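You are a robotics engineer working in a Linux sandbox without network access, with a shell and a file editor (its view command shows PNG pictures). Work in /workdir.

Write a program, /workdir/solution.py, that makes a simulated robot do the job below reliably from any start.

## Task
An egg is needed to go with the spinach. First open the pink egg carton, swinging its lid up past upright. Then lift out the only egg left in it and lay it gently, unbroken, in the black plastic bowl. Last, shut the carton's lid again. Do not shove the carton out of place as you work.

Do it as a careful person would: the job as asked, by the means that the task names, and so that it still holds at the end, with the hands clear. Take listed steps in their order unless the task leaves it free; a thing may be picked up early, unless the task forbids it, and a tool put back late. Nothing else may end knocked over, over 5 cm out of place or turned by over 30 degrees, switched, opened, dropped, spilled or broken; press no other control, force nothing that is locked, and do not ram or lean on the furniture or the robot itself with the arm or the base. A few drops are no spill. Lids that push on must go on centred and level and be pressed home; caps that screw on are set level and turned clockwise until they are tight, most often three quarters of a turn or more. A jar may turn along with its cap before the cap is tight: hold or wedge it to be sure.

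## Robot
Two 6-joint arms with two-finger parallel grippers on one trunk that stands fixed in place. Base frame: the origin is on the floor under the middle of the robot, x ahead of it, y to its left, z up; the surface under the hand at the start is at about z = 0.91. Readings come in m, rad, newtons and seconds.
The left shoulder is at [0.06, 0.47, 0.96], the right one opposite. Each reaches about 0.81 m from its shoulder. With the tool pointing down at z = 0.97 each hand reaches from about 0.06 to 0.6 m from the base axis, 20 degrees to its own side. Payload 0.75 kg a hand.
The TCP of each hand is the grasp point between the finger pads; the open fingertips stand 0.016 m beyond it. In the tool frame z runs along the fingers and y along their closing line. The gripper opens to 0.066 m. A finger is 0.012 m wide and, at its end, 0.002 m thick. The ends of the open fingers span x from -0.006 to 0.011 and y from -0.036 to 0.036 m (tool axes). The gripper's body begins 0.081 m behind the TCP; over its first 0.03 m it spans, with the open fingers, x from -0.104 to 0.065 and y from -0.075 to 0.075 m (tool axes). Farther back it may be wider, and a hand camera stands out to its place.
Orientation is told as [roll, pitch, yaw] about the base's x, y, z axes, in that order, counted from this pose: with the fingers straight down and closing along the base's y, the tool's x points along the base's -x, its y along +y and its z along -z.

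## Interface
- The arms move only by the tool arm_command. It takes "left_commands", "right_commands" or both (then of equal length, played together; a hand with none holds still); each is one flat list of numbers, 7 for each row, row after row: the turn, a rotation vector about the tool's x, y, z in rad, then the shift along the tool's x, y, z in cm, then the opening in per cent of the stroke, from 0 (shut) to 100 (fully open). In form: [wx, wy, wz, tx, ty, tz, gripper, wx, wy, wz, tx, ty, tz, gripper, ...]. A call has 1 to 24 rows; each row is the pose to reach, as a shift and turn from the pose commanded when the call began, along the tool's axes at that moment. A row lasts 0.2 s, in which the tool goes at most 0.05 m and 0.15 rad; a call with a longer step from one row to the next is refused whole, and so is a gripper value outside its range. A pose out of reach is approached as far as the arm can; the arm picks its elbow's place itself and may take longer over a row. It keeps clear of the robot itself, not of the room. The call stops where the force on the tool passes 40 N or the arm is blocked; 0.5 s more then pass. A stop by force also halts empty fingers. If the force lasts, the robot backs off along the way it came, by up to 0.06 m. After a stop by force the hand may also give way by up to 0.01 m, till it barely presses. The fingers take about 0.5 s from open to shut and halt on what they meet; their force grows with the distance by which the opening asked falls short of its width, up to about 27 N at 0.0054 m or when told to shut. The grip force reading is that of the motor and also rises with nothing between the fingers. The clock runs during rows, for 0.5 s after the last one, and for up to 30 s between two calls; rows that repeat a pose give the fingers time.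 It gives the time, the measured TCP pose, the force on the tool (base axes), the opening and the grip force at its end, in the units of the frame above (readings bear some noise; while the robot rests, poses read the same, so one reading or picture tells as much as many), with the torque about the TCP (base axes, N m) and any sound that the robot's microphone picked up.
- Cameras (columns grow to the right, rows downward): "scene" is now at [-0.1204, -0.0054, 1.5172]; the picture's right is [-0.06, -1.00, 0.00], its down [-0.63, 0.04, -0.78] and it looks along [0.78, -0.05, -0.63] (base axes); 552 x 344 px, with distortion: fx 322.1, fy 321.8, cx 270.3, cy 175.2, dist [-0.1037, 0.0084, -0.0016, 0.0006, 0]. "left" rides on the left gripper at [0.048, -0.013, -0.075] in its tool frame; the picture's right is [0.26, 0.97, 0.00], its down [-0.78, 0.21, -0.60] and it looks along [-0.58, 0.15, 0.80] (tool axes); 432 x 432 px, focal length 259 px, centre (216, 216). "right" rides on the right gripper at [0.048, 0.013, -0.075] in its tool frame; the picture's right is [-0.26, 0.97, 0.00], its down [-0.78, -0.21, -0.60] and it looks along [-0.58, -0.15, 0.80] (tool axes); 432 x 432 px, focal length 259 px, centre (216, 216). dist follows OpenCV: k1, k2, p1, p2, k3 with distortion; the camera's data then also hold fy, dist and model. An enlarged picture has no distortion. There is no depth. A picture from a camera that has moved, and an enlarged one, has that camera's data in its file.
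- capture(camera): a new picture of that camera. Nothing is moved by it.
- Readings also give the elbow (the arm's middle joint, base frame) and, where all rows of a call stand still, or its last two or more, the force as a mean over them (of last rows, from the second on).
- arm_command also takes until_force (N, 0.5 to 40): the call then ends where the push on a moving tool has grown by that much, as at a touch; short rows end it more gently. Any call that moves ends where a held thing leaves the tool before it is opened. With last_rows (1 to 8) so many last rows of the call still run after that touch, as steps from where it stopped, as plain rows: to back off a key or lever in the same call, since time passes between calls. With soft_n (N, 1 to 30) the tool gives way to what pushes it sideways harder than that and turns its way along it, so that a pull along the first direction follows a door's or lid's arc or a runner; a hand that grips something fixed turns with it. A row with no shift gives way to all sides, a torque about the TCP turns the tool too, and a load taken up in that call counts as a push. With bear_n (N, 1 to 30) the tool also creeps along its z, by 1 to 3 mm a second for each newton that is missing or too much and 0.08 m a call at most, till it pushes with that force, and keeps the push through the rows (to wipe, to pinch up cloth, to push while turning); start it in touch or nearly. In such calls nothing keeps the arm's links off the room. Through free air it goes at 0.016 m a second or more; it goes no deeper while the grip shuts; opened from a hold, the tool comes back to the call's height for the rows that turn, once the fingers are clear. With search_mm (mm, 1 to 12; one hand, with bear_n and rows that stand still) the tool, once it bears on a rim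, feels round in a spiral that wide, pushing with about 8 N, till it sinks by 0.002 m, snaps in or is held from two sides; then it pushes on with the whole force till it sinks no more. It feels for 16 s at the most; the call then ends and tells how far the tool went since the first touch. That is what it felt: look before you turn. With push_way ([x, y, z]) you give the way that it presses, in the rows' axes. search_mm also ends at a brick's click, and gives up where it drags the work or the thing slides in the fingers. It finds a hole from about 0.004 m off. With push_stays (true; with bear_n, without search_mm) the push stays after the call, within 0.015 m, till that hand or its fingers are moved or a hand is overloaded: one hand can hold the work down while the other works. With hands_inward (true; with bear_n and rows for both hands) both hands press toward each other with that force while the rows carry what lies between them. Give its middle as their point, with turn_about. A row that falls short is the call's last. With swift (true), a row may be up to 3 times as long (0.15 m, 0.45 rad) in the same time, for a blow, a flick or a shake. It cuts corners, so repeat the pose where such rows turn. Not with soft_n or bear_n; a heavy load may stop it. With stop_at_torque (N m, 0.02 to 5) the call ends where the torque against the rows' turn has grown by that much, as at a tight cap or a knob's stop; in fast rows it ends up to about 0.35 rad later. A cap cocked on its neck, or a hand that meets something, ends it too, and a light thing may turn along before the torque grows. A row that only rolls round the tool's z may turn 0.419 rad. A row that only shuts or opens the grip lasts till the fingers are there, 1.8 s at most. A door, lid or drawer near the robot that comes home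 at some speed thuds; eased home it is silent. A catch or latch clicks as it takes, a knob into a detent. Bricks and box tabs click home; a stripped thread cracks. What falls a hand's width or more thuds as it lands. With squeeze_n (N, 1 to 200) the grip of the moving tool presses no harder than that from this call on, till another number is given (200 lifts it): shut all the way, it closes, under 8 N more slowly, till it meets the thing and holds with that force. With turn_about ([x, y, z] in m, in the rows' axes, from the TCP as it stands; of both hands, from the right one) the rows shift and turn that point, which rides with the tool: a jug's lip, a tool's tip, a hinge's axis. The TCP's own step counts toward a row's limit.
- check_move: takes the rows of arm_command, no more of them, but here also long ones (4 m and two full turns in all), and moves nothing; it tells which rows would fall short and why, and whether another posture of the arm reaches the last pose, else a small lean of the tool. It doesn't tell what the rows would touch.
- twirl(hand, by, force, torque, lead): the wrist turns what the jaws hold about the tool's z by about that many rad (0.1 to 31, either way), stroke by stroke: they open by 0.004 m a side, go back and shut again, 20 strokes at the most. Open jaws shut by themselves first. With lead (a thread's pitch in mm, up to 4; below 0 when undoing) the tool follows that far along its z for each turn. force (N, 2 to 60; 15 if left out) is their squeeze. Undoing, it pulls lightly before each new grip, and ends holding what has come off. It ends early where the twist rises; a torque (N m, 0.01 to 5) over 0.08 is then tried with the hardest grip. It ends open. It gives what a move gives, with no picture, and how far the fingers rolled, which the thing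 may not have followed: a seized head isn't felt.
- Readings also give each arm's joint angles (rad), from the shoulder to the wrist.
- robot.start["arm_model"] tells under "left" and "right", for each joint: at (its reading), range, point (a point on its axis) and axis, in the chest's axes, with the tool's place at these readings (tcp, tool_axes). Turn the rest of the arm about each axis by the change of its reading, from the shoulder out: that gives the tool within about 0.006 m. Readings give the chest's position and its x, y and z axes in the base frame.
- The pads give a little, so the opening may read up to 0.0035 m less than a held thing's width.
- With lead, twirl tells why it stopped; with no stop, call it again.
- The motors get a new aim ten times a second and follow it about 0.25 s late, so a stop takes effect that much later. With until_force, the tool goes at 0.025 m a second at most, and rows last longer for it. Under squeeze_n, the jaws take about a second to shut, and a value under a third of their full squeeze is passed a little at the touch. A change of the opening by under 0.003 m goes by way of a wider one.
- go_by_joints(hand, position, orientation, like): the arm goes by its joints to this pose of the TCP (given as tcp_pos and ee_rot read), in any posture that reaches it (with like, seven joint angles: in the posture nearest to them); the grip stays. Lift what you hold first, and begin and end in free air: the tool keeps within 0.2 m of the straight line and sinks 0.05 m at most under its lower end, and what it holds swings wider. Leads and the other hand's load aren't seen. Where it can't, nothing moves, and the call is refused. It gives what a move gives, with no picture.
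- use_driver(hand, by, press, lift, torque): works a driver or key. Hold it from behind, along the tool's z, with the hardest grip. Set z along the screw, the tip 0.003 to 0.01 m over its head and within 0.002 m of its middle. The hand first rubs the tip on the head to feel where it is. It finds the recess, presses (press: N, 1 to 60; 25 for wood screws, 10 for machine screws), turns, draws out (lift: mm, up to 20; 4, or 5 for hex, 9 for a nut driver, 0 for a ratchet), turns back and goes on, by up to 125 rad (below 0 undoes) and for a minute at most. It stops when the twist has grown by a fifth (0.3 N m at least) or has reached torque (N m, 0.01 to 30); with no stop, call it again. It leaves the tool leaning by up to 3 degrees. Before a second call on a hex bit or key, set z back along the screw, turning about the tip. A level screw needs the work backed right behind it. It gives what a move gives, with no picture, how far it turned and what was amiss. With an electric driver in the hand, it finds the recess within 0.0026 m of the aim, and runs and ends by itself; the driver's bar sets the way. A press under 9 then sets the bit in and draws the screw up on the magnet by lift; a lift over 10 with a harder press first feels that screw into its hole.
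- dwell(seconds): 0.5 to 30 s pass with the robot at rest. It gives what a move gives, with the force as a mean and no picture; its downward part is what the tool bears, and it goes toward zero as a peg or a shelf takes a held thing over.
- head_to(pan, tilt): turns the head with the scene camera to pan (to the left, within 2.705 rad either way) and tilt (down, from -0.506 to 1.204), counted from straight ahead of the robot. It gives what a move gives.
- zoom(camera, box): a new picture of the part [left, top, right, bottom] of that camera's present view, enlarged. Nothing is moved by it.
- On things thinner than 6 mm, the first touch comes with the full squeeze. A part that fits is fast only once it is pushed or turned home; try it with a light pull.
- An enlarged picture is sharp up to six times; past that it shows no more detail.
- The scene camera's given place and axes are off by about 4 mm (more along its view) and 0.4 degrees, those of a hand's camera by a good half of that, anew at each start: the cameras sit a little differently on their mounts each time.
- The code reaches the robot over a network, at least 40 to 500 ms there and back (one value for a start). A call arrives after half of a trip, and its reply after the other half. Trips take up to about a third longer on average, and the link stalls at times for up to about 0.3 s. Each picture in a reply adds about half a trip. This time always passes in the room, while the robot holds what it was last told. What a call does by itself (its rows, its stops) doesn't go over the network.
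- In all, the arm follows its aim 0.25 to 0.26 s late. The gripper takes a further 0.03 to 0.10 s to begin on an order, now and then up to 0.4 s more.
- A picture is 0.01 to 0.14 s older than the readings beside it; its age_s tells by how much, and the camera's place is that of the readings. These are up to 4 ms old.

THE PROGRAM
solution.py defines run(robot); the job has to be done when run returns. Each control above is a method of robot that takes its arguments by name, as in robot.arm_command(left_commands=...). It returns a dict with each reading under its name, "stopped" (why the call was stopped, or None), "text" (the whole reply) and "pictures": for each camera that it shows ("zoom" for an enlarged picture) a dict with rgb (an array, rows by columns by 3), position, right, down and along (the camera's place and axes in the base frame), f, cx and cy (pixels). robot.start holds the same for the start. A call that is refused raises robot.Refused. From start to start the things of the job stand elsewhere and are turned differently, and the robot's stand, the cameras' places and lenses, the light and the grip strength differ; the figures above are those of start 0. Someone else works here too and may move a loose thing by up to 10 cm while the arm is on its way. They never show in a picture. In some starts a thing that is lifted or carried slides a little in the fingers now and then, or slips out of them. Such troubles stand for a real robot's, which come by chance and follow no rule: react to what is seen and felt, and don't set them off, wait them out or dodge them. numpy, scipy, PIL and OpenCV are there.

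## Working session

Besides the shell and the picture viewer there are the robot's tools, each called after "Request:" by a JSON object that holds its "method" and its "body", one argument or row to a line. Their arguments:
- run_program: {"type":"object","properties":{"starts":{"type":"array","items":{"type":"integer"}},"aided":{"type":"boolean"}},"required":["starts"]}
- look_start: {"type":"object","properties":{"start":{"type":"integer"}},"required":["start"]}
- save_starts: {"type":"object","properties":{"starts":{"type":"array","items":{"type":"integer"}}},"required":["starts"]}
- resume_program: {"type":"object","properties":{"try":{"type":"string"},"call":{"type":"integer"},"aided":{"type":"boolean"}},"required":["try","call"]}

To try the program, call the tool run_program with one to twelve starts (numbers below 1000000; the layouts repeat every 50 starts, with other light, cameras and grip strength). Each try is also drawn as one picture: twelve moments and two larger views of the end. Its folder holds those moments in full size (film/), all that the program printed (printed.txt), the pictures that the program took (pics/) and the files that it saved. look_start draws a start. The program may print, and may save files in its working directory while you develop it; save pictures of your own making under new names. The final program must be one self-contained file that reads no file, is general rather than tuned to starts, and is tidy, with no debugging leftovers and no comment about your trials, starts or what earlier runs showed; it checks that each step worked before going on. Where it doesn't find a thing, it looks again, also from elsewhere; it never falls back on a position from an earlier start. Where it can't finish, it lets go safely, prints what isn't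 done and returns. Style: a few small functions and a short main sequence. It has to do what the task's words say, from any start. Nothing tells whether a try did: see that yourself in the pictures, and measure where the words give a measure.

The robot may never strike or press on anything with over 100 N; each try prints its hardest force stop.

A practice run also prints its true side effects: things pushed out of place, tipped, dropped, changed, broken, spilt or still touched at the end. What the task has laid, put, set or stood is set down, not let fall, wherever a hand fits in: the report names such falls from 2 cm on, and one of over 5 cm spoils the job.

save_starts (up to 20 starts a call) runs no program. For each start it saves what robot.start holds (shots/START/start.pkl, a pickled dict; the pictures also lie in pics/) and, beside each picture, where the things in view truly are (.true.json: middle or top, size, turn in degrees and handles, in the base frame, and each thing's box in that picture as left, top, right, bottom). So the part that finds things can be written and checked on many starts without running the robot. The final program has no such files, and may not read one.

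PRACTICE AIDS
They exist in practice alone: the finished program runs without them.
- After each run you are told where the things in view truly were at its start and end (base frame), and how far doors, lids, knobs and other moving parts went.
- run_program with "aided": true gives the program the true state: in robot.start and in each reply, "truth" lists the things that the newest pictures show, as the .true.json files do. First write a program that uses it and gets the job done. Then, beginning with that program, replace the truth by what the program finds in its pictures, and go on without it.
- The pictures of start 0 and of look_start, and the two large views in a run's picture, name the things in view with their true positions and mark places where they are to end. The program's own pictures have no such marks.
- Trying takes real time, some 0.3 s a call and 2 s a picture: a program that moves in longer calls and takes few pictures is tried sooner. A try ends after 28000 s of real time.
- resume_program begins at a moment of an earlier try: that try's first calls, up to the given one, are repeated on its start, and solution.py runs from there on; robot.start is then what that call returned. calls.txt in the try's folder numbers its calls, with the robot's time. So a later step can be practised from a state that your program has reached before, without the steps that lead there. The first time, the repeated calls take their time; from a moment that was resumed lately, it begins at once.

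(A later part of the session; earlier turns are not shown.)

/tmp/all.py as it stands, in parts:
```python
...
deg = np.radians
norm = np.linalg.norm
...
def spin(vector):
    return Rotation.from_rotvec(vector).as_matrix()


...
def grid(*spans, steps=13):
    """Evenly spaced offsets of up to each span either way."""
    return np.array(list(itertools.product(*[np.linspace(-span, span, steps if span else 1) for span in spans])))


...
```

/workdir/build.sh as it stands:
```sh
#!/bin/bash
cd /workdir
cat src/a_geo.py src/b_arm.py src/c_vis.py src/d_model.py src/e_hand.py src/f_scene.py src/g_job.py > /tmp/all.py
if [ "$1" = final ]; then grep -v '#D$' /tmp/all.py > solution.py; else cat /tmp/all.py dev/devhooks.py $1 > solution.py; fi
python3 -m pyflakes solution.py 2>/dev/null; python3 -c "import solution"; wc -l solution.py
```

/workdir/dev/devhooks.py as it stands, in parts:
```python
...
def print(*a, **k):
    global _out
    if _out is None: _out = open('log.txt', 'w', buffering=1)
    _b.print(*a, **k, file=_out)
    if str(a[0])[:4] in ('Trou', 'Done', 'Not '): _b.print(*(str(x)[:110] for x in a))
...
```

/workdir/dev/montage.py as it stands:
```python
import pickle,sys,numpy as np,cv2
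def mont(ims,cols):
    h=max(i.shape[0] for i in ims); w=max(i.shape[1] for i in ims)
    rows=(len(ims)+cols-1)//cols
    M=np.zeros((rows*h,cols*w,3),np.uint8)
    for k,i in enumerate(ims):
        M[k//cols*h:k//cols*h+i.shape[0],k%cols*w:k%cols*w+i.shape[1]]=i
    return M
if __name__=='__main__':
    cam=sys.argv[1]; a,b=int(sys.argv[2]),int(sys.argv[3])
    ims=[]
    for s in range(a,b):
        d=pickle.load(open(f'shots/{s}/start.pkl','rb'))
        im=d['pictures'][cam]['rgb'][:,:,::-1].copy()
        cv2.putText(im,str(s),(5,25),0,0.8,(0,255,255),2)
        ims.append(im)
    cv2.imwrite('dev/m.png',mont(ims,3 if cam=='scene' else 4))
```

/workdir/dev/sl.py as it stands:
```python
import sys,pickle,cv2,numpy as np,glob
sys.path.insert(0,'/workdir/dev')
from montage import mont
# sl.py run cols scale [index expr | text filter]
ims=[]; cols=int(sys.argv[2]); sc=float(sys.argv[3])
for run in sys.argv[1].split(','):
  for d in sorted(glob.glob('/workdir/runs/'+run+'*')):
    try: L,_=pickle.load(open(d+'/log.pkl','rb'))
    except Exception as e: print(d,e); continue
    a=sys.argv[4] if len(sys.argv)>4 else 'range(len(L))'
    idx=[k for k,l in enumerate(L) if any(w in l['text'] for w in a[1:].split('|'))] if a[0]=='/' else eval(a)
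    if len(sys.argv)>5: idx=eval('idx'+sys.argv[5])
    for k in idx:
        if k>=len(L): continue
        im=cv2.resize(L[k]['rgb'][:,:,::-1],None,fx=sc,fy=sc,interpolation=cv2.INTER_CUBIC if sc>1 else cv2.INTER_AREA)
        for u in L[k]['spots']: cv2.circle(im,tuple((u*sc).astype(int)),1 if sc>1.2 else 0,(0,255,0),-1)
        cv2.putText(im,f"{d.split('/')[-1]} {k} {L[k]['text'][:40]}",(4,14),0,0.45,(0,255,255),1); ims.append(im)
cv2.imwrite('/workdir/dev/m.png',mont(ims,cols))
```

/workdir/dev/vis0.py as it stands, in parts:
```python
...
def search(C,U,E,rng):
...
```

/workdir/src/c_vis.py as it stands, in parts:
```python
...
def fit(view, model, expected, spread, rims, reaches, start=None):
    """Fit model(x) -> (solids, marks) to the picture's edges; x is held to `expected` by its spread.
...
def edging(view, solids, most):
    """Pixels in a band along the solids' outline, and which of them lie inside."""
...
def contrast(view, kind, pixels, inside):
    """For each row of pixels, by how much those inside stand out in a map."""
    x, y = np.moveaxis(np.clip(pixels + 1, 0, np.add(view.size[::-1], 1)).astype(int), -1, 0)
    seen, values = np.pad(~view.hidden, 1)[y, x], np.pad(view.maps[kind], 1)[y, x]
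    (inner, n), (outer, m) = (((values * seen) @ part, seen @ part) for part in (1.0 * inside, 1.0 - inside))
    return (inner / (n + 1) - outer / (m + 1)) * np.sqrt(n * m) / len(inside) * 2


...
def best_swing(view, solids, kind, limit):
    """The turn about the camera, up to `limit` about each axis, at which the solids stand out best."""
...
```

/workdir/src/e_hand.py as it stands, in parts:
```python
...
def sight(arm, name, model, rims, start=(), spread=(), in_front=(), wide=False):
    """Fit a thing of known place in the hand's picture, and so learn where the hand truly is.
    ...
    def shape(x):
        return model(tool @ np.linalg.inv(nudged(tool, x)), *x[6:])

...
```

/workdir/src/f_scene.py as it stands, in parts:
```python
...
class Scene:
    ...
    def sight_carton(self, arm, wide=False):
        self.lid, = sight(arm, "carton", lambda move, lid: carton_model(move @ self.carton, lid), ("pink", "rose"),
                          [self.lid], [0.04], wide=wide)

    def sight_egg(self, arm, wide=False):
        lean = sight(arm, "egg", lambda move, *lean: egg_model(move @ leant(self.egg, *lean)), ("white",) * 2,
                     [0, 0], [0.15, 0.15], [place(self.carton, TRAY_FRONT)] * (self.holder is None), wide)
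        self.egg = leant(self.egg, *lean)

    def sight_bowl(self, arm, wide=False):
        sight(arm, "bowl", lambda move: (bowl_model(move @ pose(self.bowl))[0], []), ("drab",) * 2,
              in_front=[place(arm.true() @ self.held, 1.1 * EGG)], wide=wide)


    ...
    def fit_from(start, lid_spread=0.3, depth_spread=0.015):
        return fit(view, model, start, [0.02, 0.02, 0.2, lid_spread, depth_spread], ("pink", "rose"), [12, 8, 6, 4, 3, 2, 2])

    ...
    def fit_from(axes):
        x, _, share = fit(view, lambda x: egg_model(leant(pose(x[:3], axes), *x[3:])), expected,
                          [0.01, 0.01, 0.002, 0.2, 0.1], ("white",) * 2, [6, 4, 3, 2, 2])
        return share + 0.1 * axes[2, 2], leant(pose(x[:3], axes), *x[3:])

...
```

Request:
{"method": "run_program", "body": {
  "starts": [136,7236,13008,14013,15015,16017,17002,18014,19001,20035],
  "aided": true
}}

```text
start 136: the program ran to its end; ended at 245 s after 104 calls; force stops 0; side effects: none; picture: runs/036_start136/film.png
truly, at the start (base frame, m): egg carton lid middle [0.503, -0.22, 0.979], turned to 6.8 degrees (shut 0.0, open 165.0); black plastic bowl middle [0.351, -0.043, 0.939], turned -173.0 degrees; egg carton middle [0.5, -0.22, 0.93], turned -90.0 degrees; spinach leaf middle [0.643, -0.529, 0.977], turned -42.0 degrees
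truly, at the end (base frame, m): egg carton lid middle [0.497, -0.217, 0.973], turned to -0.0 degrees (shut 0.0, open 165.0); egg middle [0.345, -0.032, 0.94], turned -84.0 degrees; black plastic bowl middle [0.351, -0.043, 0.939], turned -173.0 degrees; spinach leaf middle [0.622, -0.567, 0.979], turned 10.0 degrees; spinach leaf middle [0.629, -0.58, 0.98], turned -169.0 degrees; spinach leaf middle [0.639, -0.54, 0.971], turned -47.0 degrees; spinach leaf middle [0.643, -0.529, 0.977], turned -42.0 degrees; egg carton middle [0.497, -0.217, 0.93], turned -88.0 degrees; spinach leaf middle [0.63, -0.612, 0.974], turned -140.0 degrees; spinach leaf middle [0.667, -0.508, 0.973], turned 107.0 degrees; spinach leaf middle [0.668, -0.515, 0.975], turned 104.0 degrees; spinach leaf middle [0.642, -0.624, 0.967], turned -154.0 degrees; spinach leaf middle [0.654, -0.64, 0.972], turned -126.0 degrees; spinach leaf middle [0.679, -0.564, 0.971], turned -22.0 degrees; spinach leaf middle [0.662, -0.636, 0.973], turned -133.0 degrees; spinach leaf middle [0.686, -0.597, 0.982], turned 121.0 degrees
truly, parts that move: egg carton lid turns from 0 (shut) to 165 (open) degrees: 6.8 at the start, -0 to 105.5 on the way, -0 at the end; seasoning jar flip lid turns from 0 (shut) to 150 (open) degrees: -0 at the start, -0 to -0 on the way, -0 at the end
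Done: the egg lies in the bowl and the carton is shut.

start 7236: the program ran to its end; ended at 221 s after 99 calls; force stops 0; side effects: none; picture: runs/036_start7236/film.png
truly, at the start (base frame, m): egg carton lid middle [0.503, -0.22, 0.979], turned to 6.8 degrees (shut 0.0, open 165.0); black plastic bowl middle [0.351, -0.043, 0.939], turned -173.0 degrees; egg carton middle [0.5, -0.22, 0.93], turned -90.0 degrees
truly, at the end (base frame, m): egg carton lid middle [0.497, -0.213, 0.973], turned to -0.0 degrees (shut 0.0, open 165.0); egg middle [0.345, -0.032, 0.94], turned -75.0 degrees; black plastic bowl middle [0.351, -0.043, 0.939], turned -173.0 degrees; spinach leaf middle [0.622, -0.567, 0.979], turned 10.0 degrees; spinach leaf middle [0.629, -0.58, 0.98], turned -169.0 degrees; spinach leaf middle [0.639, -0.54, 0.971], turned -47.0 degrees; spinach leaf middle [0.643, -0.529, 0.977], turned -42.0 degrees; egg carton middle [0.497, -0.213, 0.93], turned -87.0 degrees; spinach leaf middle [0.63, -0.612, 0.974], turned -140.0 degrees; spinach leaf middle [0.667, -0.508, 0.973], turned 107.0 degrees; spinach leaf middle [0.668, -0.515, 0.975], turned 104.0 degrees; spinach leaf middle [0.642, -0.624, 0.967], turned -154.0 degrees; spinach leaf middle [0.654, -0.64, 0.972], turned -126.0 degrees; spinach leaf middle [0.679, -0.564, 0.971], turned -22.0 degrees; spinach leaf middle [0.662, -0.636, 0.973], turned -133.0 degrees; spinach leaf middle [0.686, -0.597, 0.982], turned 121.0 degrees
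truly, parts that move: egg carton lid turns from 0 (shut) to 165 (open) degrees: 6.8 at the start, -0 to 103.2 on the way, -0 at the end; seasoning jar flip lid turns from 0 (shut) to 150 (open) degrees: -0 at the start, -0 to -0 on the way, -0 at the end
Done: the egg lies in the bowl and the carton is shut.

start 13008: the program ran to its end; ended at 245 s after 128 calls; force stops 0; side effects: none; picture: runs/036_start13008/film.png
truly, at the start (base frame, m): egg carton lid middle [0.653, -0.22, 0.979], turned to 6.8 degrees (shut 0.0, open 165.0); black plastic bowl middle [0.5, 0.108, 0.939], turned -2.0 degrees; egg carton middle [0.65, -0.22, 0.93], turned -90.0 degrees
truly, at the end (base frame, m): egg carton lid middle [0.648, -0.212, 0.973], turned to -0.0 degrees (shut 0.0, open 165.0); egg middle [0.501, 0.101, 0.933], turned -118.0 degrees; black plastic bowl middle [0.5, 0.108, 0.939], turned -2.0 degrees
truly, parts that move: egg carton lid turns from 0 (shut) to 165 (open) degrees: 6.8 at the start, -0 to 104.6 on the way, -0 at the end; seasoning jar flip lid turns from 0 (shut) to 150 (open) degrees: -0 at the start, -0 to -0 on the way, -0 at the end
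Done: the egg lies in the bowl and the carton is shut.

start 14013: the program ran to its end; ended at 243 s after 124 calls; force stops 0; side effects: none; picture: runs/036_start14013/film.png
truly, at the start (base frame, m): egg carton lid middle [0.603, -0.17, 0.979], turned to 6.8 degrees (shut 0.0, open 165.0); black plastic bowl middle [0.539, 0.202, 0.939], turned 101.0 degrees
truly, at the end (base frame, m): egg carton lid middle [0.607, -0.171, 0.973], turned to -0.0 degrees (shut 0.0, open 165.0); egg middle [0.545, 0.205, 0.934], turned -103.0 degrees; black plastic bowl middle [0.538, 0.202, 0.939], turned 101.0 degrees
truly, parts that move: egg carton lid turns from 0 (shut) to 165 (open) degrees: 6.8 at the start, -0 to 104.5 on the way, -0 at the end; seasoning jar flip lid turns from 0 (shut) to 150 (open) degrees: -0 at the start, -0 to -0 on the way, -0 at the end
Done: the egg lies in the bowl and the carton is shut.

start 15015: the program ran to its end; ended at 451 s after 172 calls; force stops 0; side effects: none; picture: runs/036_start15015/film.png
truly, at the start (base frame, m): egg carton lid middle [0.503, -0.22, 0.979], turned to 6.8 degrees (shut 0.0, open 165.0); black plastic bowl middle [0.397, 0.172, 0.939], turned 94.0 degrees; egg carton middle [0.5, -0.22, 0.93], turned -90.0 degrees
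truly, at the end (base frame, m): egg carton lid middle [0.588, -0.222, 0.996], turned to 104.1 degrees (shut 0.0, open 165.0); egg middle [0.38, -0.088, 0.936], turned -110.0 degrees; black plastic bowl middle [0.397, 0.172, 0.939], turned 94.0 degrees; spinach leaf middle [0.622, -0.567, 0.979], turned 10.0 degrees; spinach leaf middle [0.629, -0.58, 0.98], turned -169.0 degrees; spinach leaf middle [0.639, -0.54, 0.971], turned -47.0 degrees; spinach leaf middle [0.643, -0.529, 0.977], turned -42.0 degrees; egg carton middle [0.5, -0.222, 0.93], turned -90.0 degrees; spinach leaf middle [0.63, -0.612, 0.974], turned -140.0 degrees; spinach leaf middle [0.667, -0.508, 0.973], turned 107.0 degrees; spinach leaf middle [0.668, -0.515, 0.975], turned 104.0 degrees; spinach leaf middle [0.654, -0.64, 0.972], turned -126.0 degrees; spinach leaf middle [0.679, -0.564, 0.971], turned -22.0 degrees; spinach leaf middle [0.662, -0.636, 0.973], turned -133.0 degrees; spinach leaf middle [0.686, -0.597, 0.982], turned 121.0 degrees
truly, parts that move: egg carton lid turns from 0 (shut) to 165 (open) degrees: 6.8 at the start, 6.8 to 104.1 on the way, 104.1 at the end; seasoning jar flip lid turns from 0 (shut) to 150 (open) degrees: -0 at the start, -0 to -0 on the way, -0 at the end
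Trouble: the left hand does not see the egg where it was
Trouble: the left hand does not see the egg where it was
Trouble: the left hand missed the egg
Trouble: the left hand missed the egg
Trouble: the left hand does not see the egg where it was
Trouble: the left hand missed the egg
Not done: lay the egg in the bowl; shut the carton

start 16017: the program ran to its end; ended at 251 s after 125 calls; force stops 0; side effects: none; picture: runs/036_start16017/film.png
truly, at the start (base frame, m): egg carton lid middle [0.603, -0.17, 0.979], turned to 6.8 degrees (shut 0.0, open 165.0); black plastic bowl middle [0.532, 0.157, 0.939], turned -105.0 degrees; egg carton middle [0.6, -0.17, 0.93], turned -90.0 degrees
truly, at the end (base frame, m): egg carton lid middle [0.599, -0.164, 0.973], turned to -0.0 degrees (shut 0.0, open 165.0); egg middle [0.539, 0.157, 0.934], turned -100.0 degrees; black plastic bowl middle [0.532, 0.157, 0.939], turned -105.0 degrees
truly, parts that move: egg carton lid turns from 0 (shut) to 165 (open) degrees: 6.8 at the start, -0 to 105.7 on the way, -0 at the end; seasoning jar flip lid turns from 0 (shut) to 150 (open) degrees: -0 at the start, -0 to -0 on the way, -0 at the end
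Done: the egg lies in the bowl and the carton is shut.

start 17002: the program ran to its end; ended at 211 s after 99 calls; force stops 0; side effects: none; picture: runs/036_start17002/film.png
truly, at the start (base frame, m): egg carton lid middle [0.453, -0.02, 0.979], turned to 6.8 degrees (shut 0.0, open 165.0); black plastic bowl middle [0.379, 0.365, 0.939], turned -129.0 degrees; egg carton middle [0.45, -0.02, 0.93], turned -90.0 degrees; spinach leaf middle [0.593, -0.329, 0.977], turned -42.0 degrees; spinach leaf middle [0.589, -0.34, 0.971], turned -47.0 degrees; spinach leaf middle [0.572, -0.367, 0.979], turned 10.0 degrees; spinach leaf middle [0.618, -0.315, 0.975], turned 104.0 degrees
truly, at the end (base frame, m): egg carton lid middle [0.454, -0.02, 0.973], turned to -0.0 degrees (shut 0.0, open 165.0); egg middle [0.382, 0.352, 0.94], turned -132.0 degrees; black plastic bowl middle [0.379, 0.365, 0.939], turned -129.0 degrees; spinach leaf middle [0.58, -0.412, 0.974], turned -140.0 degrees; spinach leaf middle [0.579, -0.38, 0.98], turned -169.0 degrees; spinach leaf middle [0.572, -0.367, 0.979], turned 10.0 degrees; spinach leaf middle [0.604, -0.44, 0.972], turned -126.0 degrees; spinach leaf middle [0.612, -0.436, 0.973], turned -133.0 degrees; spinach leaf middle [0.589, -0.34, 0.971], turned -47.0 degrees; spinach leaf middle [0.593, -0.329, 0.977], turned -42.0 degrees; spinach leaf middle [0.635, -0.4, 0.987], turned 29.0 degrees; spinach leaf middle [0.636, -0.397, 0.982], turned 121.0 degrees; spinach leaf middle [0.596, 0.472, 0.918], turned -69.0 degrees; spinach leaf middle [0.636, -0.382, 0.98], turned -57.0 degrees; spinach leaf middle [0.644, -0.455, 0.967], turned 107.0 degrees; spinach leaf middle [0.655, -0.456, 0.981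], turned -111.0 degrees
truly, parts that move: egg carton lid turns from 0 (shut) to 165 (open) degrees: 6.8 at the start, -0 to 103 on the way, -0 at the end; seasoning jar flip lid turns from 0 (shut) to 150 (open) degrees: -0 at the start, -0 to -0 on the way, -0 at the end
Done: the egg lies in the bowl and the carton is shut.

start 18014: the program ran to its end; ended at 260 s after 116 calls; force stops 0; side effects: none; picture: runs/036_start18014/film.png
truly, at the start (base frame, m): egg carton lid middle [0.603, -0.17, 0.979], turned to 6.8 degrees (shut 0.0, open 165.0); black plastic bowl middle [0.488, 0.216, 0.939], turned 168.0 degrees; egg carton middle [0.6, -0.17, 0.93], turned -90.0 degrees
truly, at the end (base frame, m): egg carton lid middle [0.599, -0.172, 0.973], turned to -0.0 degrees (shut 0.0, open 165.0); egg middle [0.494, 0.214, 0.934], turned -104.0 degrees; black plastic bowl middle [0.488, 0.213, 0.939], turned 168.0 degrees
truly, parts that move: egg carton lid turns from 0 (shut) to 165 (open) degrees: 6.8 at the start, -0 to 103.5 on the way, -0 at the end; seasoning jar flip lid turns from 0 (shut) to 150 (open) degrees: -0 at the start, -0 to -0 on the way, -0 at the end
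Done: the egg lies in the bowl and the carton is shut.

start 19001: the program ran to its end; ended at 233 s after 113 calls; force stops 0; side effects: none; picture: runs/036_start19001/film.png
truly, at the start (base frame, m): egg carton lid middle [0.503, -0.17, 0.979], turned to 6.8 degrees (shut 0.0, open 165.0); black plastic bowl middle [0.358, 0.136, 0.939], turned 107.0 degrees; egg carton middle [0.5, -0.17, 0.93], turned -90.0 degrees
truly, at the end (base frame, m): egg carton lid middle [0.504, -0.169, 0.973], turned to -0.0 degrees (shut 0.0, open 165.0); egg middle [0.359, 0.14, 0.934], turned -133.0 degrees; black plastic bowl middle [0.358, 0.136, 0.939], turned 107.0 degrees; spinach leaf middle [0.622, -0.517, 0.979], turned 10.0 degrees; spinach leaf middle [0.629, -0.531, 0.98], turned -169.0 degrees; spinach leaf middle [0.63, -0.562, 0.974], turned -140.0 degrees; spinach leaf middle [0.639, -0.49, 0.971], turned -47.0 degrees; spinach leaf middle [0.643, -0.48, 0.977], turned -42.0 degrees; spinach leaf middle [0.642, -0.574, 0.967], turned -154.0 degrees; spinach leaf middle [0.667, -0.459, 0.973], turned 107.0 degrees; spinach leaf middle [0.668, -0.465, 0.975], turned 104.0 degrees; spinach leaf middle [0.654, -0.59, 0.972], turned -126.0 degrees; spinach leaf middle [0.662, -0.586, 0.973], turned -133.0 degrees; spinach leaf middle [0.679, -0.514, 0.971], turned -22.0 degrees; spinach leaf middle [0.686, -0.547, 0.982], turned 121.0 degrees; spinach leaf middle [0.685, -0.55, 0.987], turned 29.0 degrees
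truly, parts that move: egg carton lid turns from 0 (shut) to 165 (open) degrees: 6.8 at the start, -0 to 103.3 on the way, -0 at the end; seasoning jar flip lid turns from 0 (shut) to 150 (open) degrees: -0 at the start, -0 to -0 on the way, -0 at the end
Done: the egg lies in the bowl and the carton is shut.

start 20035: the program ran to its end; ended at 237 s after 116 calls; force stops 0; side effects: none; picture: runs/036_start20035/film.png
truly, at the start (base frame, m): egg carton lid middle [0.553, -0.22, 0.979], turned to 6.8 degrees (shut 0.0, open 165.0); black plastic bowl middle [0.468, 0.036, 0.939], turned -155.0 degrees; egg carton middle [0.55, -0.22, 0.93], turned -90.0 degrees
truly, at the end (base frame, m): egg carton lid middle [0.55, -0.211, 0.973], turned to -0.0 degrees (shut 0.0, open 165.0); egg middle [0.469, 0.028, 0.933], turned -141.0 degrees; black plastic bowl middle [0.468, 0.037, 0.939], turned -154.0 degrees; spinach leaf middle [0.672, -0.567, 0.979], turned 10.0 degrees; spinach leaf middle [0.679, -0.58, 0.98], turned -169.0 degrees; egg carton middle [0.55, -0.211, 0.93], turned -87.0 degrees; spinach leaf middle [0.689, -0.54, 0.971], turned -47.0 degrees; spinach leaf middle [0.693, -0.529, 0.977], turned -42.0 degrees
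truly, parts that move: egg carton lid turns from 0 (shut) to 165 (open) degrees: 6.8 at the start, -0 to 105.8 on the way, -0 at the end; seasoning jar flip lid turns from 0 (shut) to 150 (open) degrees: -0 at the start, -0 to -0 on the way, -0 at the end
Done: the egg lies in the bowl and the carton is shut.
```

```bash
cd /workdir && python3 dev/su.py 036
```

```text
036_start13008 | ct open+0,+0 grip+3,+2 grip+2,+2 pinc+2,+1 turn-1,+8 pres-2,+8 | lid 104.5 101.5 59.2 -0.0 | gap 0.0407 0.0432 | F31 str0.575 | ease r0.26 r0.31 r0.33 l0.3 r0.13 r0.22 | c0.61 | e0.76 | b0.83 | fc0.87 fb0.82 fe2.23/0.18/0.73/0.83 | lay 0.935@96
036_start136 | ct open+1,+0 grip+1,+0 pinc+1,-1 turn-4,+3 pres-3,+3 | lid 105.2 104.9 60.5 -0.0 | gap 0.0406 | F22 str0.535 | ease r0.24 r0.71 r0.34 r0.13 r0.22 | c0.74 | e1.00 | b0.95 | fc0.81 fb0.47 fe2.08/0.13/1.06 | lay 0.942@5
036_start14013 | ct open+0,+0 grip+4,+1 grip+7,+2 grip+7,+1 pinc+6,+1 turn+7,-1 pres+6,-1 | lid 103.3 101.8 57.6 -0.0 | gap 0.0443 0.0387 0.0422 | F26 str0.563 | ease r0.32 r0.29 r0.44 l0.43 r0.23 r0.36 | c0.80 | e0.78 | b0.76 | fc0.86 fb0.71 fe1.87/0.12/0.86 | lay 0.934@97
036_start15015 | ct open+0,+0 grip+1,+0 grip+0,-2 grip+0,-2 grip+0,-2 | lid 103.8 | gap 0.0408 0.0005 0.0 0.0 | F20 str0.515 | ease r0.33 r0.63 r0.58 r0.57 r0.57 r0.57 r0.57 r0.57 r0.55 | c0.78 | e0.27 | b- | fc0.88 fb0.74 fe1.84 | lay 0.938@9
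036_start16017 | ct open+1,+0 grip+3,+1 grip+3,+1 pinc+3,+1 turn-1,+5 pres-1,+6 | lid 105.0 105.7 61.2 -0.0 | gap 0.0392 0.0418 | F29 str0.565 | ease r0.3 r0.28 r0.44 l0.26 r0.23 r0.35 | c0.83 | e0.91 | b0.94 | fc0.88 fb0.70 fe1.75/0.04/1.21 | lay 0.934@98
036_start17002 | ct open+1,+0 grip+2,-1 pinc+2,+0 turn+3,-1 pres+4,+0 | lid 102.6 101.2 61.2 -0.0 | gap 0.0408 | F26 str0.558 | ease r0.64 l0.3 l0.77 r0.58 r0.66 | c0.76 | e1.00 | b0.88 | fc0.87 fb0.58 fe2.16/0.10/0.94 | lay 0.942@12
036_start18014 | ct open+0,+0 grip+2,+0 grip+1,-1 pinc+1,-1 turn-1,-2 pres-2,-2 | lid 103.2 101.1 59.3 -0.0 | gap 0.0392 0.0426 | F27 str0.556 | ease r0.34 r0.36 r0.55 l0.59 r0.32 r0.31 | c0.81 | e0.86 | b0.80 | fc0.84 fb0.74 fe1.71/0.12/0.92 | lay 0.933@107
036_start19001 | ct open+1,+0 grip+3,-1 grip+3,-1 pinc+2,-2 turn+2,+1 pres+4,+1 | lid 102.0 103.3 62.6 -0.0 | gap 0.0408 0.041 | F23 str0.530 | ease r0.31 r0.38 r0.52 l0.81 r0.25 r0.34 | c0.61 | e0.70 | b0.93 | fc0.80 fb0.66 fe1.27/0.14/1.41 | lay 0.934@109
036_start20035 | ct open+1,+0 grip+2,+1 grip+0,+0 pinc+0,-1 turn-1,+9 pres+0,+9 | lid 105.4 104.8 60.3 -0.0 | gap 0.0408 0.0406 | F27 str0.541 | ease r0.27 r0.31 r0.63 l0.36 r0.28 r0.34 | c0.76 | e0.75 | b0.96 | fc0.87 fb0.59 fe2.31/0.09/1.60 | lay 0.934@92
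036_start7236 | ct open+1,+0 grip+1,+0 pinc-1,-1 turn-4,+7 pres-3,+6 | lid 102.9 102.2 61.6 -0.0 | gap 0.0409 | F22 str0.540 | ease r0.23 r0.67 r0.29 r0.14 r0.22 | c0.68 | e1.00 | b0.97 | fc0.84 fb0.69 fe2.29/0.11/0.79/1.23 | lay 0.944@3
```

```bash
cd /workdir && sed -n '/plan hand the egg/,$p' runs/036_start15015/log.txt | grep -v '^        ~\|find carton\|find bowl\|saved\|plan hand' | cut -c1-200 | sed 's/lid 1.*egg/egg/' | head -48; python3 dev/sl.py 036_start15015 4 0.7 '/egg left'
```

```text
     carried r t 100.9 [ 0.3994 -0.0158  1.0148] j5 0.82 str 0.462 F 5 gap 0.0408 5.8 | egg [0.388, -0.004, 1.006] 59 bowl [0.397, 0.172, 0.939] 
   tint left [0.91 1.   1.09]
  [13] egg left sh 0.82 r [-3.6 -0.7  3.3] t [29.5  7.2 36.1] ex [ 3.2 -4.7] sd [5.4 4.  4.9]
Trouble: the left hand does not see the egg where it was
     carried r t 133.3 [ 0.381  -0.4203  1.0513] j5 1.16 str 0.376 F 13 gap 0.0408 5.2 | egg [0.376, -0.421, 1.035] 10 bowl [0.397, 0.172, 0.939] 
     carried r t 146.8 [ 0.401  -0.0157  1.0159] j5 0.82 str 0.462 F 15 gap 0.0407 6.2 | egg [0.389, -0.003, 1.007] 59 bowl [0.397, 0.172, 0.939] 
  [16] egg left sh 0.52 r [-1.1  1.4 -4.1] t [-42.2 -13.7   7.3] ex [-0.6  1.5] sd [4.4 4.  4.3]
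  [17] egg left sh 0.27 r [-0.1 -0.2 -0.6] t [-9.3 -1.   3. ] ex [0.4 3.5] sd [2.5 2.6 2.3]
Trouble: the left hand does not see the egg where it was
     carried r t 183.2 [ 0.3832 -0.4202  1.0493] j5 1.16 str 0.377 F 13 gap 0.0407 6.0 | egg [0.379, -0.421, 1.033] 10 bowl [0.397, 0.172, 0.939] 
     carried r t 196.8 [ 0.3985 -0.0159  1.0171] j5 0.82 str 0.461 F 15 gap 0.0407 6.0 | egg [0.387, -0.003, 1.009] 58 bowl [0.397, 0.172, 0.939] 
  [20] egg left sh 0.41 r [-1.2  0.2 -1.1] t [-9.4 -9.8  5.7] ex [2.2 2.8] sd [4.5 3.6 4.2]
  [21] egg left sh 0.42 r [-0.5  0.2 -0.4] t [-1.5  5.6  2.3] ex [3.8 2.3] sd [2.8 2.4 2.5]
     gripped l t 222.5 [ 3.9450e-01 -9.0000e-04  1.0147e+00] j5 0.68 str 0.473 F 8 gap 0.0005 0.1 | egg [0.388, -0.002, 1.008] 58 bowl [0.397, 0.172, 0.939] 
Trouble: the left hand missed the egg
     carried r t 245.0 [ 0.383  -0.4215  1.0492] j5 1.16 str 0.377 F 12 gap 0.0396 6.9 | egg [0.38, -0.421, 1.032] 10 bowl [0.397, 0.172, 0.939] 
     carried r t 258.6 [ 0.401  -0.0146  1.017 ] j5 0.83 str 0.463 F 15 gap 0.039 5.9 | egg [0.391, 0.0, 1.007] 58 bowl [0.397, 0.172, 0.939] 
  [24] egg left sh 0.47 r [-0.2 -0.3 -0.4] t [-1.8 -0.1  2.7] ex [0.3 3.9] sd [4.8 4.1 4.5]
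  [25] egg left sh 0.46 r [-0.2 -0.1 -0.4] t [-2.6  6.5  0.6] ex [3.4 3.4] sd [2.8 2.3 2.6]
     gripped l t 284.8 [3.9680e-01 4.0000e-04 1.0133e+00] j5 0.66 str 0.476 F 5 gap 0.0 26.2 | egg [0.391, 0.002, 1.007] 59 bowl [0.397, 0.172, 0.939] 
Trouble: the left hand missed the egg
     carried r t 307.5 [ 0.3829 -0.4206  1.0485] j5 1.15 str 0.376 F 13 gap 0.0384 10.0 | egg [0.38, -0.421, 1.029] 8 bowl [0.397, 0.172, 0.939] 
     carried r t 321.0 [ 0.3993 -0.0143  1.0167] j5 0.82 str 0.462 F 15 gap 0.0384 9.1 | egg [0.388, 0.001, 1.007] 59 bowl [0.397, 0.172, 0.939] 
  [28] egg left sh 0.49 r [ 0.  -0.1 -0.4] t [-2.   0.6  0.4] ex [-0.1  2.7] sd [4.8 4.  4.5]
  [29] egg left sh 0.37 r [-0.1  0.1 -0.2] t [-2.9  7.5 -0.8] ex [3.1 0.8] sd [2.9 2.6 2.7]
Trouble: the left hand does not see the egg where it was
     carried r t 357.1 [ 0.3835 -0.4215  1.0459] j5 1.15 str 0.376 F 12 gap 0.0384 9.4 | egg [0.381, -0.421, 1.027] 8 bowl [0.397, 0.172, 0.939] 
     carried r t 370.5 [ 0.3985 -0.0153  1.0163] j5 0.83 str 0.461 F 15 gap 0.0379 7.9 | egg [0.388, 0.004, 1.005] 59 bowl [0.397, 0.172, 0.939] 
  [32] egg left sh 0.44 r [-0.1 -0.2 -0.4] t [-1.5  0.9  1.7] ex [-0.2  3.1] sd [4.7 3.9 4.5]
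  [33] egg left sh 0.42 r [-0.3 -0.2 -0.4] t [-1.9  2.  -0.9] ex [3.  3.7] sd [2.5 2.3 2.3]
     gripped l t 396.3 [0.3943 0.0017 1.0126] j5 0.66 str 0.473 F 10 gap 0.0 0.1 | egg [0.39, 0.006, 1.005] 60 bowl [0.397, 0.172, 0.939] 
Trouble: the left hand missed the egg
     carried r t 419.0 [ 0.3831 -0.4209  1.0486] j5 1.16 str 0.377 F 11 gap 0.0379 7.8 | egg [0.382, -0.421, 1.026] 8 bowl [0.397, 0.172, 0.939] 
   plan lay the egg down right 0.55 [ 0.388 -0.096  0.953] [ 0.11  0.13 -0.98]
     carried r t 430.6 [ 0.3583 -0.1283  1.0486] j5 1.41 str 0.503 F 17 gap 0.0379 8.0 | egg [0.354, -0.129, 1.026] 4 bowl [0.397, 0.172, 0.939] 
     carried r t 434.4 [ 0.389  -0.0979  0.9942] j5 1.32 str 0.515 F 6 gap 0.0379 7.7 | egg [0.385, -0.099, 0.971] 6 bowl [0.397, 0.172, 0.939] 
     carried r t 436.2 [ 0.3857 -0.096   0.9678] j5 1.24 str 0.502 F 6 gap 0.0379 7.9 | egg [0.381, -0.097, 0.945] 5 bowl [0.397, 0.172, 0.939] 
     carried r t 438.2 [ 0.3882 -0.0932  0.9606] j5 1.2 str 0.5 F 12 gap 0.0379 7.8 | egg [0.383, -0.094, 0.938] 9 bowl [0.397, 0.172, 0.939] 
     released r t 440.4 [ 0.3874 -0.0931  0.9605] j5 1.2 str 0.5 F 4 gap 0.0499 0.2 | egg [0.382, -0.086, 0.936] 27 bowl [0.397, 0.172, 0.939] 
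Not done: lay the egg in the bowl; shut the carton
```

View /workdir/dev/m.png

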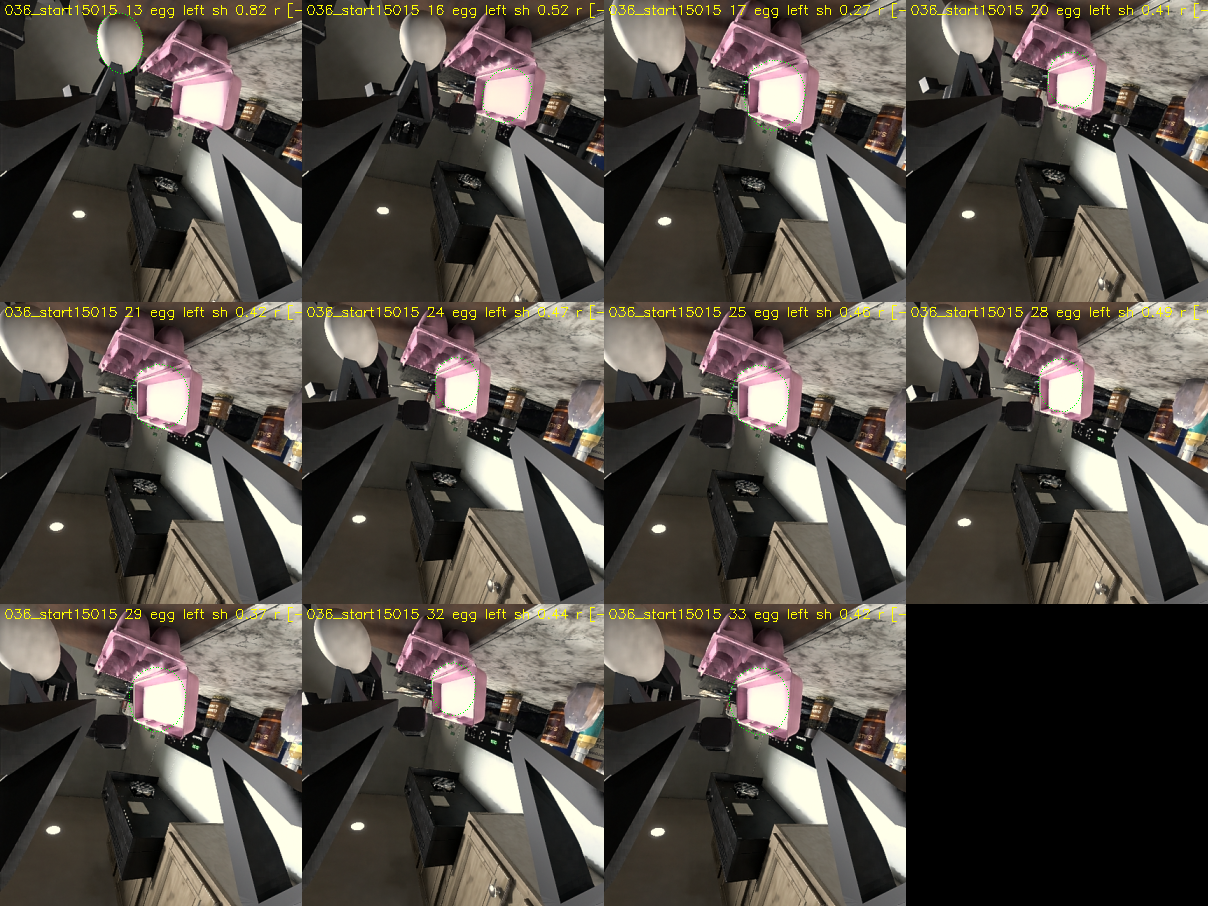

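```bash
cd /workdir && python3 - <<'E'
import glob,re,numpy as np
from collections import defaultdict
S=defaultdict(list)
for d in sorted(glob.glob('runs/029*')+glob.glob('runs/03[2-6]*')+glob.glob('runs/024*')+glob.glob('runs/022*')):
    if '15015' in d: continue
    try: L=open(d+'/log.txt').read().splitlines()
    except Exception: continue
    for k,l in enumerate(L):
        m=re.search(r'\] (carton|egg|bowl) (left|right) sh (\S+) r \[.*?\] t \[(.*?)\]',l)
        if m: S[m[1]].append((float(m[3]),d[5:],round(np.linalg.norm([float(x) for x in m[4].split()])),'Trouble' in L[min(k+1,len(L)-1)]))
for n,v in S.items():
    print(n,len(v),sorted(v)[:7]); print('   far',sorted(v,key=lambda a:-a[2])[:5])
E
grep -n "def best_swing" -A10 src/c_vis.py; grep -n "^def sight" -A32 src/e_hand.py; grep -n astray src/*.py
```

```text
carton 374 [(0.61, '036_start13008', 3, False), (0.61, '036_start19001', 2, False), (0.65, '033_start20016', 2, False), (0.67, '029_start162', 1, False), (0.67, '032_start1028', 21, True), (0.67, '032_start6276', 4, False), (0.67, '033_start30003', 2, False)]
   far [(0.67, '032_start1028', 21, True), (0.93, '035_start1028', 21, False), (0.92, '032_start1028', 20, False), (0.93, '034_start1028', 20, False), (0.81, '032_start1028', 18, False)]
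egg 197 [(0.69, '024_start111', 5, False), (0.7, '036_start19001', 11, False), (0.71, '022_start58', 2, False), (0.73, '022_start63', 4, False), (0.74, '033_start80009', 2, False), (0.75, '024_start65', 10, False), (0.75, '033_start70007', 2, False)]
   far [(0.85, '024_start65', 48, True), (0.85, '024_start65', 43, False), (0.77, '022_start63', 29, False), (0.82, '024_start113', 25, False), (0.85, '032_start6276', 21, False)]
bowl 61 [(0.63, '033_start100012', 7, False), (0.7, '024_start108', 9, False), (0.71, '022_start63', 11, False), (0.74, '029_start162', 10, False), (0.76, '036_start14013', 8, False), (0.78, '035_start1028', 3, False), (0.8, '036_start18014', 7, False)]
   far [(0.91, '035_start1028', 15, False), (0.88, '024_start111', 13, False), (0.84, '024_start113', 13, False), (0.81, '032_start1028', 13, False), (0.81, '033_start90011', 13, False)]
179:def best_swing(view, solids, kind, limit):
180-    """The turn about the camera, up to `limit` about each axis, at which the solids stand out best."""
181-    pixels, inside = edging(view, solids, 700)
182-    rays, best = np.c_[(pixels - view.centre) / view.focal, np.ones(len(pixels))], np.zeros(3)
183-    for span in (limit, limit / 5):
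184-        trials = best + grid(span, span, span)
185-        turned = rays @ spin(trials).transpose(0, 2, 1)
186-        best = trials[contrast(view, kind, turned[..., :2] / turned[..., 2:] * view.focal + view.centre, inside).argmax()]
187-    return view.at[:3, :3] @ best
188-
189-
47:def sight(arm, name, model, rims, start=(), spread=(), in_front=(), wide=False):
48-    """Fit a thing of known place in the hand's picture, and so learn where the hand truly is.
49-
50-    model(move, *extra) gives the thing's shape, moved by a pose; its fitted extras are returned.
51-    A thing far from its place may have been moved: that is believed only at a second try,
52-    when the head camera has found it anew.
53-    """
54-    leeway = 0.012 if not wide else 0.06 if arm.astray else 0.03
55-    view, tool = hand_view(arm), arm.true()
56-    view.hidden |= view.cover(in_front, grow=8)
57-
58-    def shape(x):
59-        return model(tool @ np.linalg.inv(nudged(tool, x)), *x[6:])
60-
61-    def fit_from(nearer):
62-        x = np.r_[0, 0, 0, nearer * tool[:3, 2], start]
63-        swing = best_swing(view, shape(x)[0], rims[0], min(deg(18), 7 * leeway))
64-        x[:6] -= np.r_[swing, np.cross(swing, tool[:3, 3] - view.at[:3, 3])]
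65-        return fit(view, shape, np.r_[np.zeros(6), start], np.r_[[0.05] * 3, [0.012] * 3, spread], rims,
66-                   [16, 12, 8, 6, 4, 3, 2, 2, 2], x)
67-
68-    fits = map(fit_from, (0, -0.008, 0.008, -0.016, 0.016) if wide else (0,))
69-    x, covariance, share = max(fits, key=lambda found: round(20 * found[2]))
70-    debug(view, shape(x), f"{name} {arm.side} sh {share:.2f} r {np.round(x[:3] * 57.3, 1)} t {np.round(x[3:6] * 1000, 1)} ex {np.round(x[6:] * 57.3, 1)} sd {np.round(np.sqrt(np.diag(covariance))[3:6] * 1000, 1)}")  #D
71-    arm.astray = share < 0.4 or norm(x[3:6]) > leeway
72-    if arm.astray:
73-        raise Trouble(f"the {arm.side} hand does not see the {name} where it was")
74-    arm.learn(nudged(tool, x), covariance[:6, :6])
75-    return x[6:]
76-
77-
src/b_arm.py:38:        self.astray = False                                # whether its last sighting failed
src/e_hand.py:54:    leeway = 0.012 if not wide else 0.06 if arm.astray else 0.03
src/e_hand.py:71:    arm.astray = share < 0.4 or norm(x[3:6]) > leeway
src/e_hand.py:72:    if arm.astray:
src/g_job.py:62:    if arm.astray or not arm.sightings:
```

```bash
cd /workdir && python3 - <<'E'
import sys; sys.path.insert(0,'dev'); from ed import *
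s=open('src/c_vis.py').read()
a=s.index('def best_swing'); 
s=s[:a]+'''def best_swings(view, solids, kind, limit, count):
    """Turns about the camera, up to `limit` about each axis, to the few spots at which the solids stand out best."""
    pixels, inside = edging(view, solids, 700)
    rays = np.c_[(pixels - view.centre) / view.focal, np.ones(len(pixels))]

    def scores_of(trials):
        turned = rays @ spin(trials).transpose(0, 2, 1)
        return contrast(view, kind, turned[..., :2] / turned[..., 2:] * view.focal + view.centre, inside)

    coarse = grid(limit, limit, limit)
    scores, aims = scores_of(coarse), spin(coarse) @ rays.mean(0)
    for _ in range(count):
        best = scores.argmax()
        scores[norm(aims - aims[best], axis=1) < 0.18] = -np.inf
        fine = coarse[best] + coarse / 5
        yield view.at[:3, :3] @ fine[scores_of(fine).argmax()]


'''
open('src/c_vis.py','w').write(s)
sub('b_arm.py','''        self.astray = False                                # whether its last sighting failed''',
'''        self.astray = True                                 # no sighting yet, or the last one failed''')
sub('g_job.py','if arm.astray or not arm.sightings:','if arm.astray:')
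sub('e_hand.py','def sight(arm, name, model, rims, start=(), spread=(), in_front=(), wide=False):','def sight(arm, name, model, rims, least, start=(), spread=(), in_front=(), wide=False):')
sub('e_hand.py','''its fitted extras are returned.
''','''its fitted extras are returned.
    At least the share `least` of its outline has to show.
''')
sub('e_hand.py','0.06 if arm.astray','0.08 if arm.astray')
sub('e_hand.py','''    def fit_from(nearer):
        x = np.r_[0, 0, 0, nearer * tool[:3, 2], start]
        swing = best_swing(view, shape(x)[0], rims[0], min(deg(18), 7 * leeway))
        x[:6] -= np.r_[swing, np.cross(swing, tool[:3, 3] - view.at[:3, 3])]
        return fit(view, shape, np.r_[np.zeros(6), start], np.r_[[0.05] * 3, [0.012] * 3, spread], rims,
                   [16, 12, 8, 6, 4, 3, 2, 2, 2], x)

    fits = map(fit_from, (0, -0.008, 0.008, -0.016, 0.016) if wide else (0,))
    x, covariance, share = max(fits, key=lambda found: round(20 * found[2]))
''','''    def guesses():
        for nearer in (0, -0.008, 0.008, -0.016, 0.016) if wide else (0,):
            x = np.r_[0, 0, 0, nearer * tool[:3, 2], start]
            for swing in best_swings(view, shape(x)[0], rims[0], min(deg(18), 7 * leeway), 3 if arm.astray else 1):
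                yield x - np.r_[swing, np.cross(swing, tool[:3, 3] - view.at[:3, 3]), 0 * x[6:]]

    fits = [fit(view, shape, np.r_[np.zeros(6), start], np.r_[[0.05] * 3, [0.012] * 3, spread], rims,
                [16, 12, 8, 6, 4, 3, 2, 2, 2], guess) for guess in guesses()]
    x, covariance, share = max(fits, key=lambda found: round(20 * found[2]))
    if arm.astray: print('      shares', [round(f[2], 2).item() for f in fits if f[2]])  #D
''')
sub('e_hand.py','share < 0.4 or','share < least or')
sub('f_scene.py','''("pink", "rose"),
                          [self.lid], [0.04], wide=wide)''','''("pink", "rose"),
                          0.4, [self.lid], [0.04], wide=wide)''')
sub('f_scene.py','''("white",) * 2,
                     [0, 0], [0.15, 0.15],''','''("white",) * 2,
                     0.58, [0, 0], [0.15, 0.15],''')
sub('f_scene.py','''("drab",) * 2,
              in_front''','''("drab",) * 2, 0.45,
              in_front''')
E
./build.sh; grep -n "def pick_egg" -A36 src/g_job.py | grep -n "sight" ; grep -n "def hand_over" -A34 src/g_job.py | sed -n 14,34p
```

```text
1144 solution.py
22:187-        scene.sight_carton(arm, wide=True)
24:189-    scene.sight_egg(arm, wide=not upright)
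26:191-    scene.sight_egg(arm)
219-    _, (offer,), axes = choose(plans(), "hand the egg over")
220-    carry(scene, offer)
221-    take = tool_at(scene.egg[:3, 3], axes, TIP - [0, 0, 0.013])
222-    taker.swing(taker.solve(shifted(back(take, 0.10), 0.04 * UP)))
223-    taker.go(take @ pose([0.012, 0, -0.10]))
224-    scene.sight_egg(taker, wide=True)
225-    taker.go(back(take, 0.05), speed=0.012, within=0.003)
226-    scene.sight_egg(taker)
227-    taker.go(back(take, 0.025), speed=0.008, within=0.002)
228-    taker.go(take, speed=0.006, within=0.002)
229-    if not closes_on_egg(taker, 0.056):
230-        raise Trouble(f"the {taker.side} hand missed the egg")
231-    note_held(scene, taker)
232-    park(giver)
233-
234-
235-def laying_plans(arm, held, spot):
236-    """Tool poses that hold the egg over a spot and on it; a tilted hand reaches a little beyond, to clear a rim."""
237-    for tilt in (10, 20, 30, 38):
238-        axes = tool_axes(np.arctan2(*(spot - arm.shoulder)[1::-1]), deg(tilt))
239-        resting = spot + axes[:, 2] * [0.015, 0.015, 0] - place(pose(axes=axes @ held[:3, :3]), EGG)[:, 2].min() * UP
```

```bash
cd /workdir && python3 - <<'E'
import sys; sys.path.insert(0,'dev'); from ed import *
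sub('g_job.py','wide=not upright)','wide=not (in_tray and upright))')
E
./build.sh
```

```text
1144 solution.py
```

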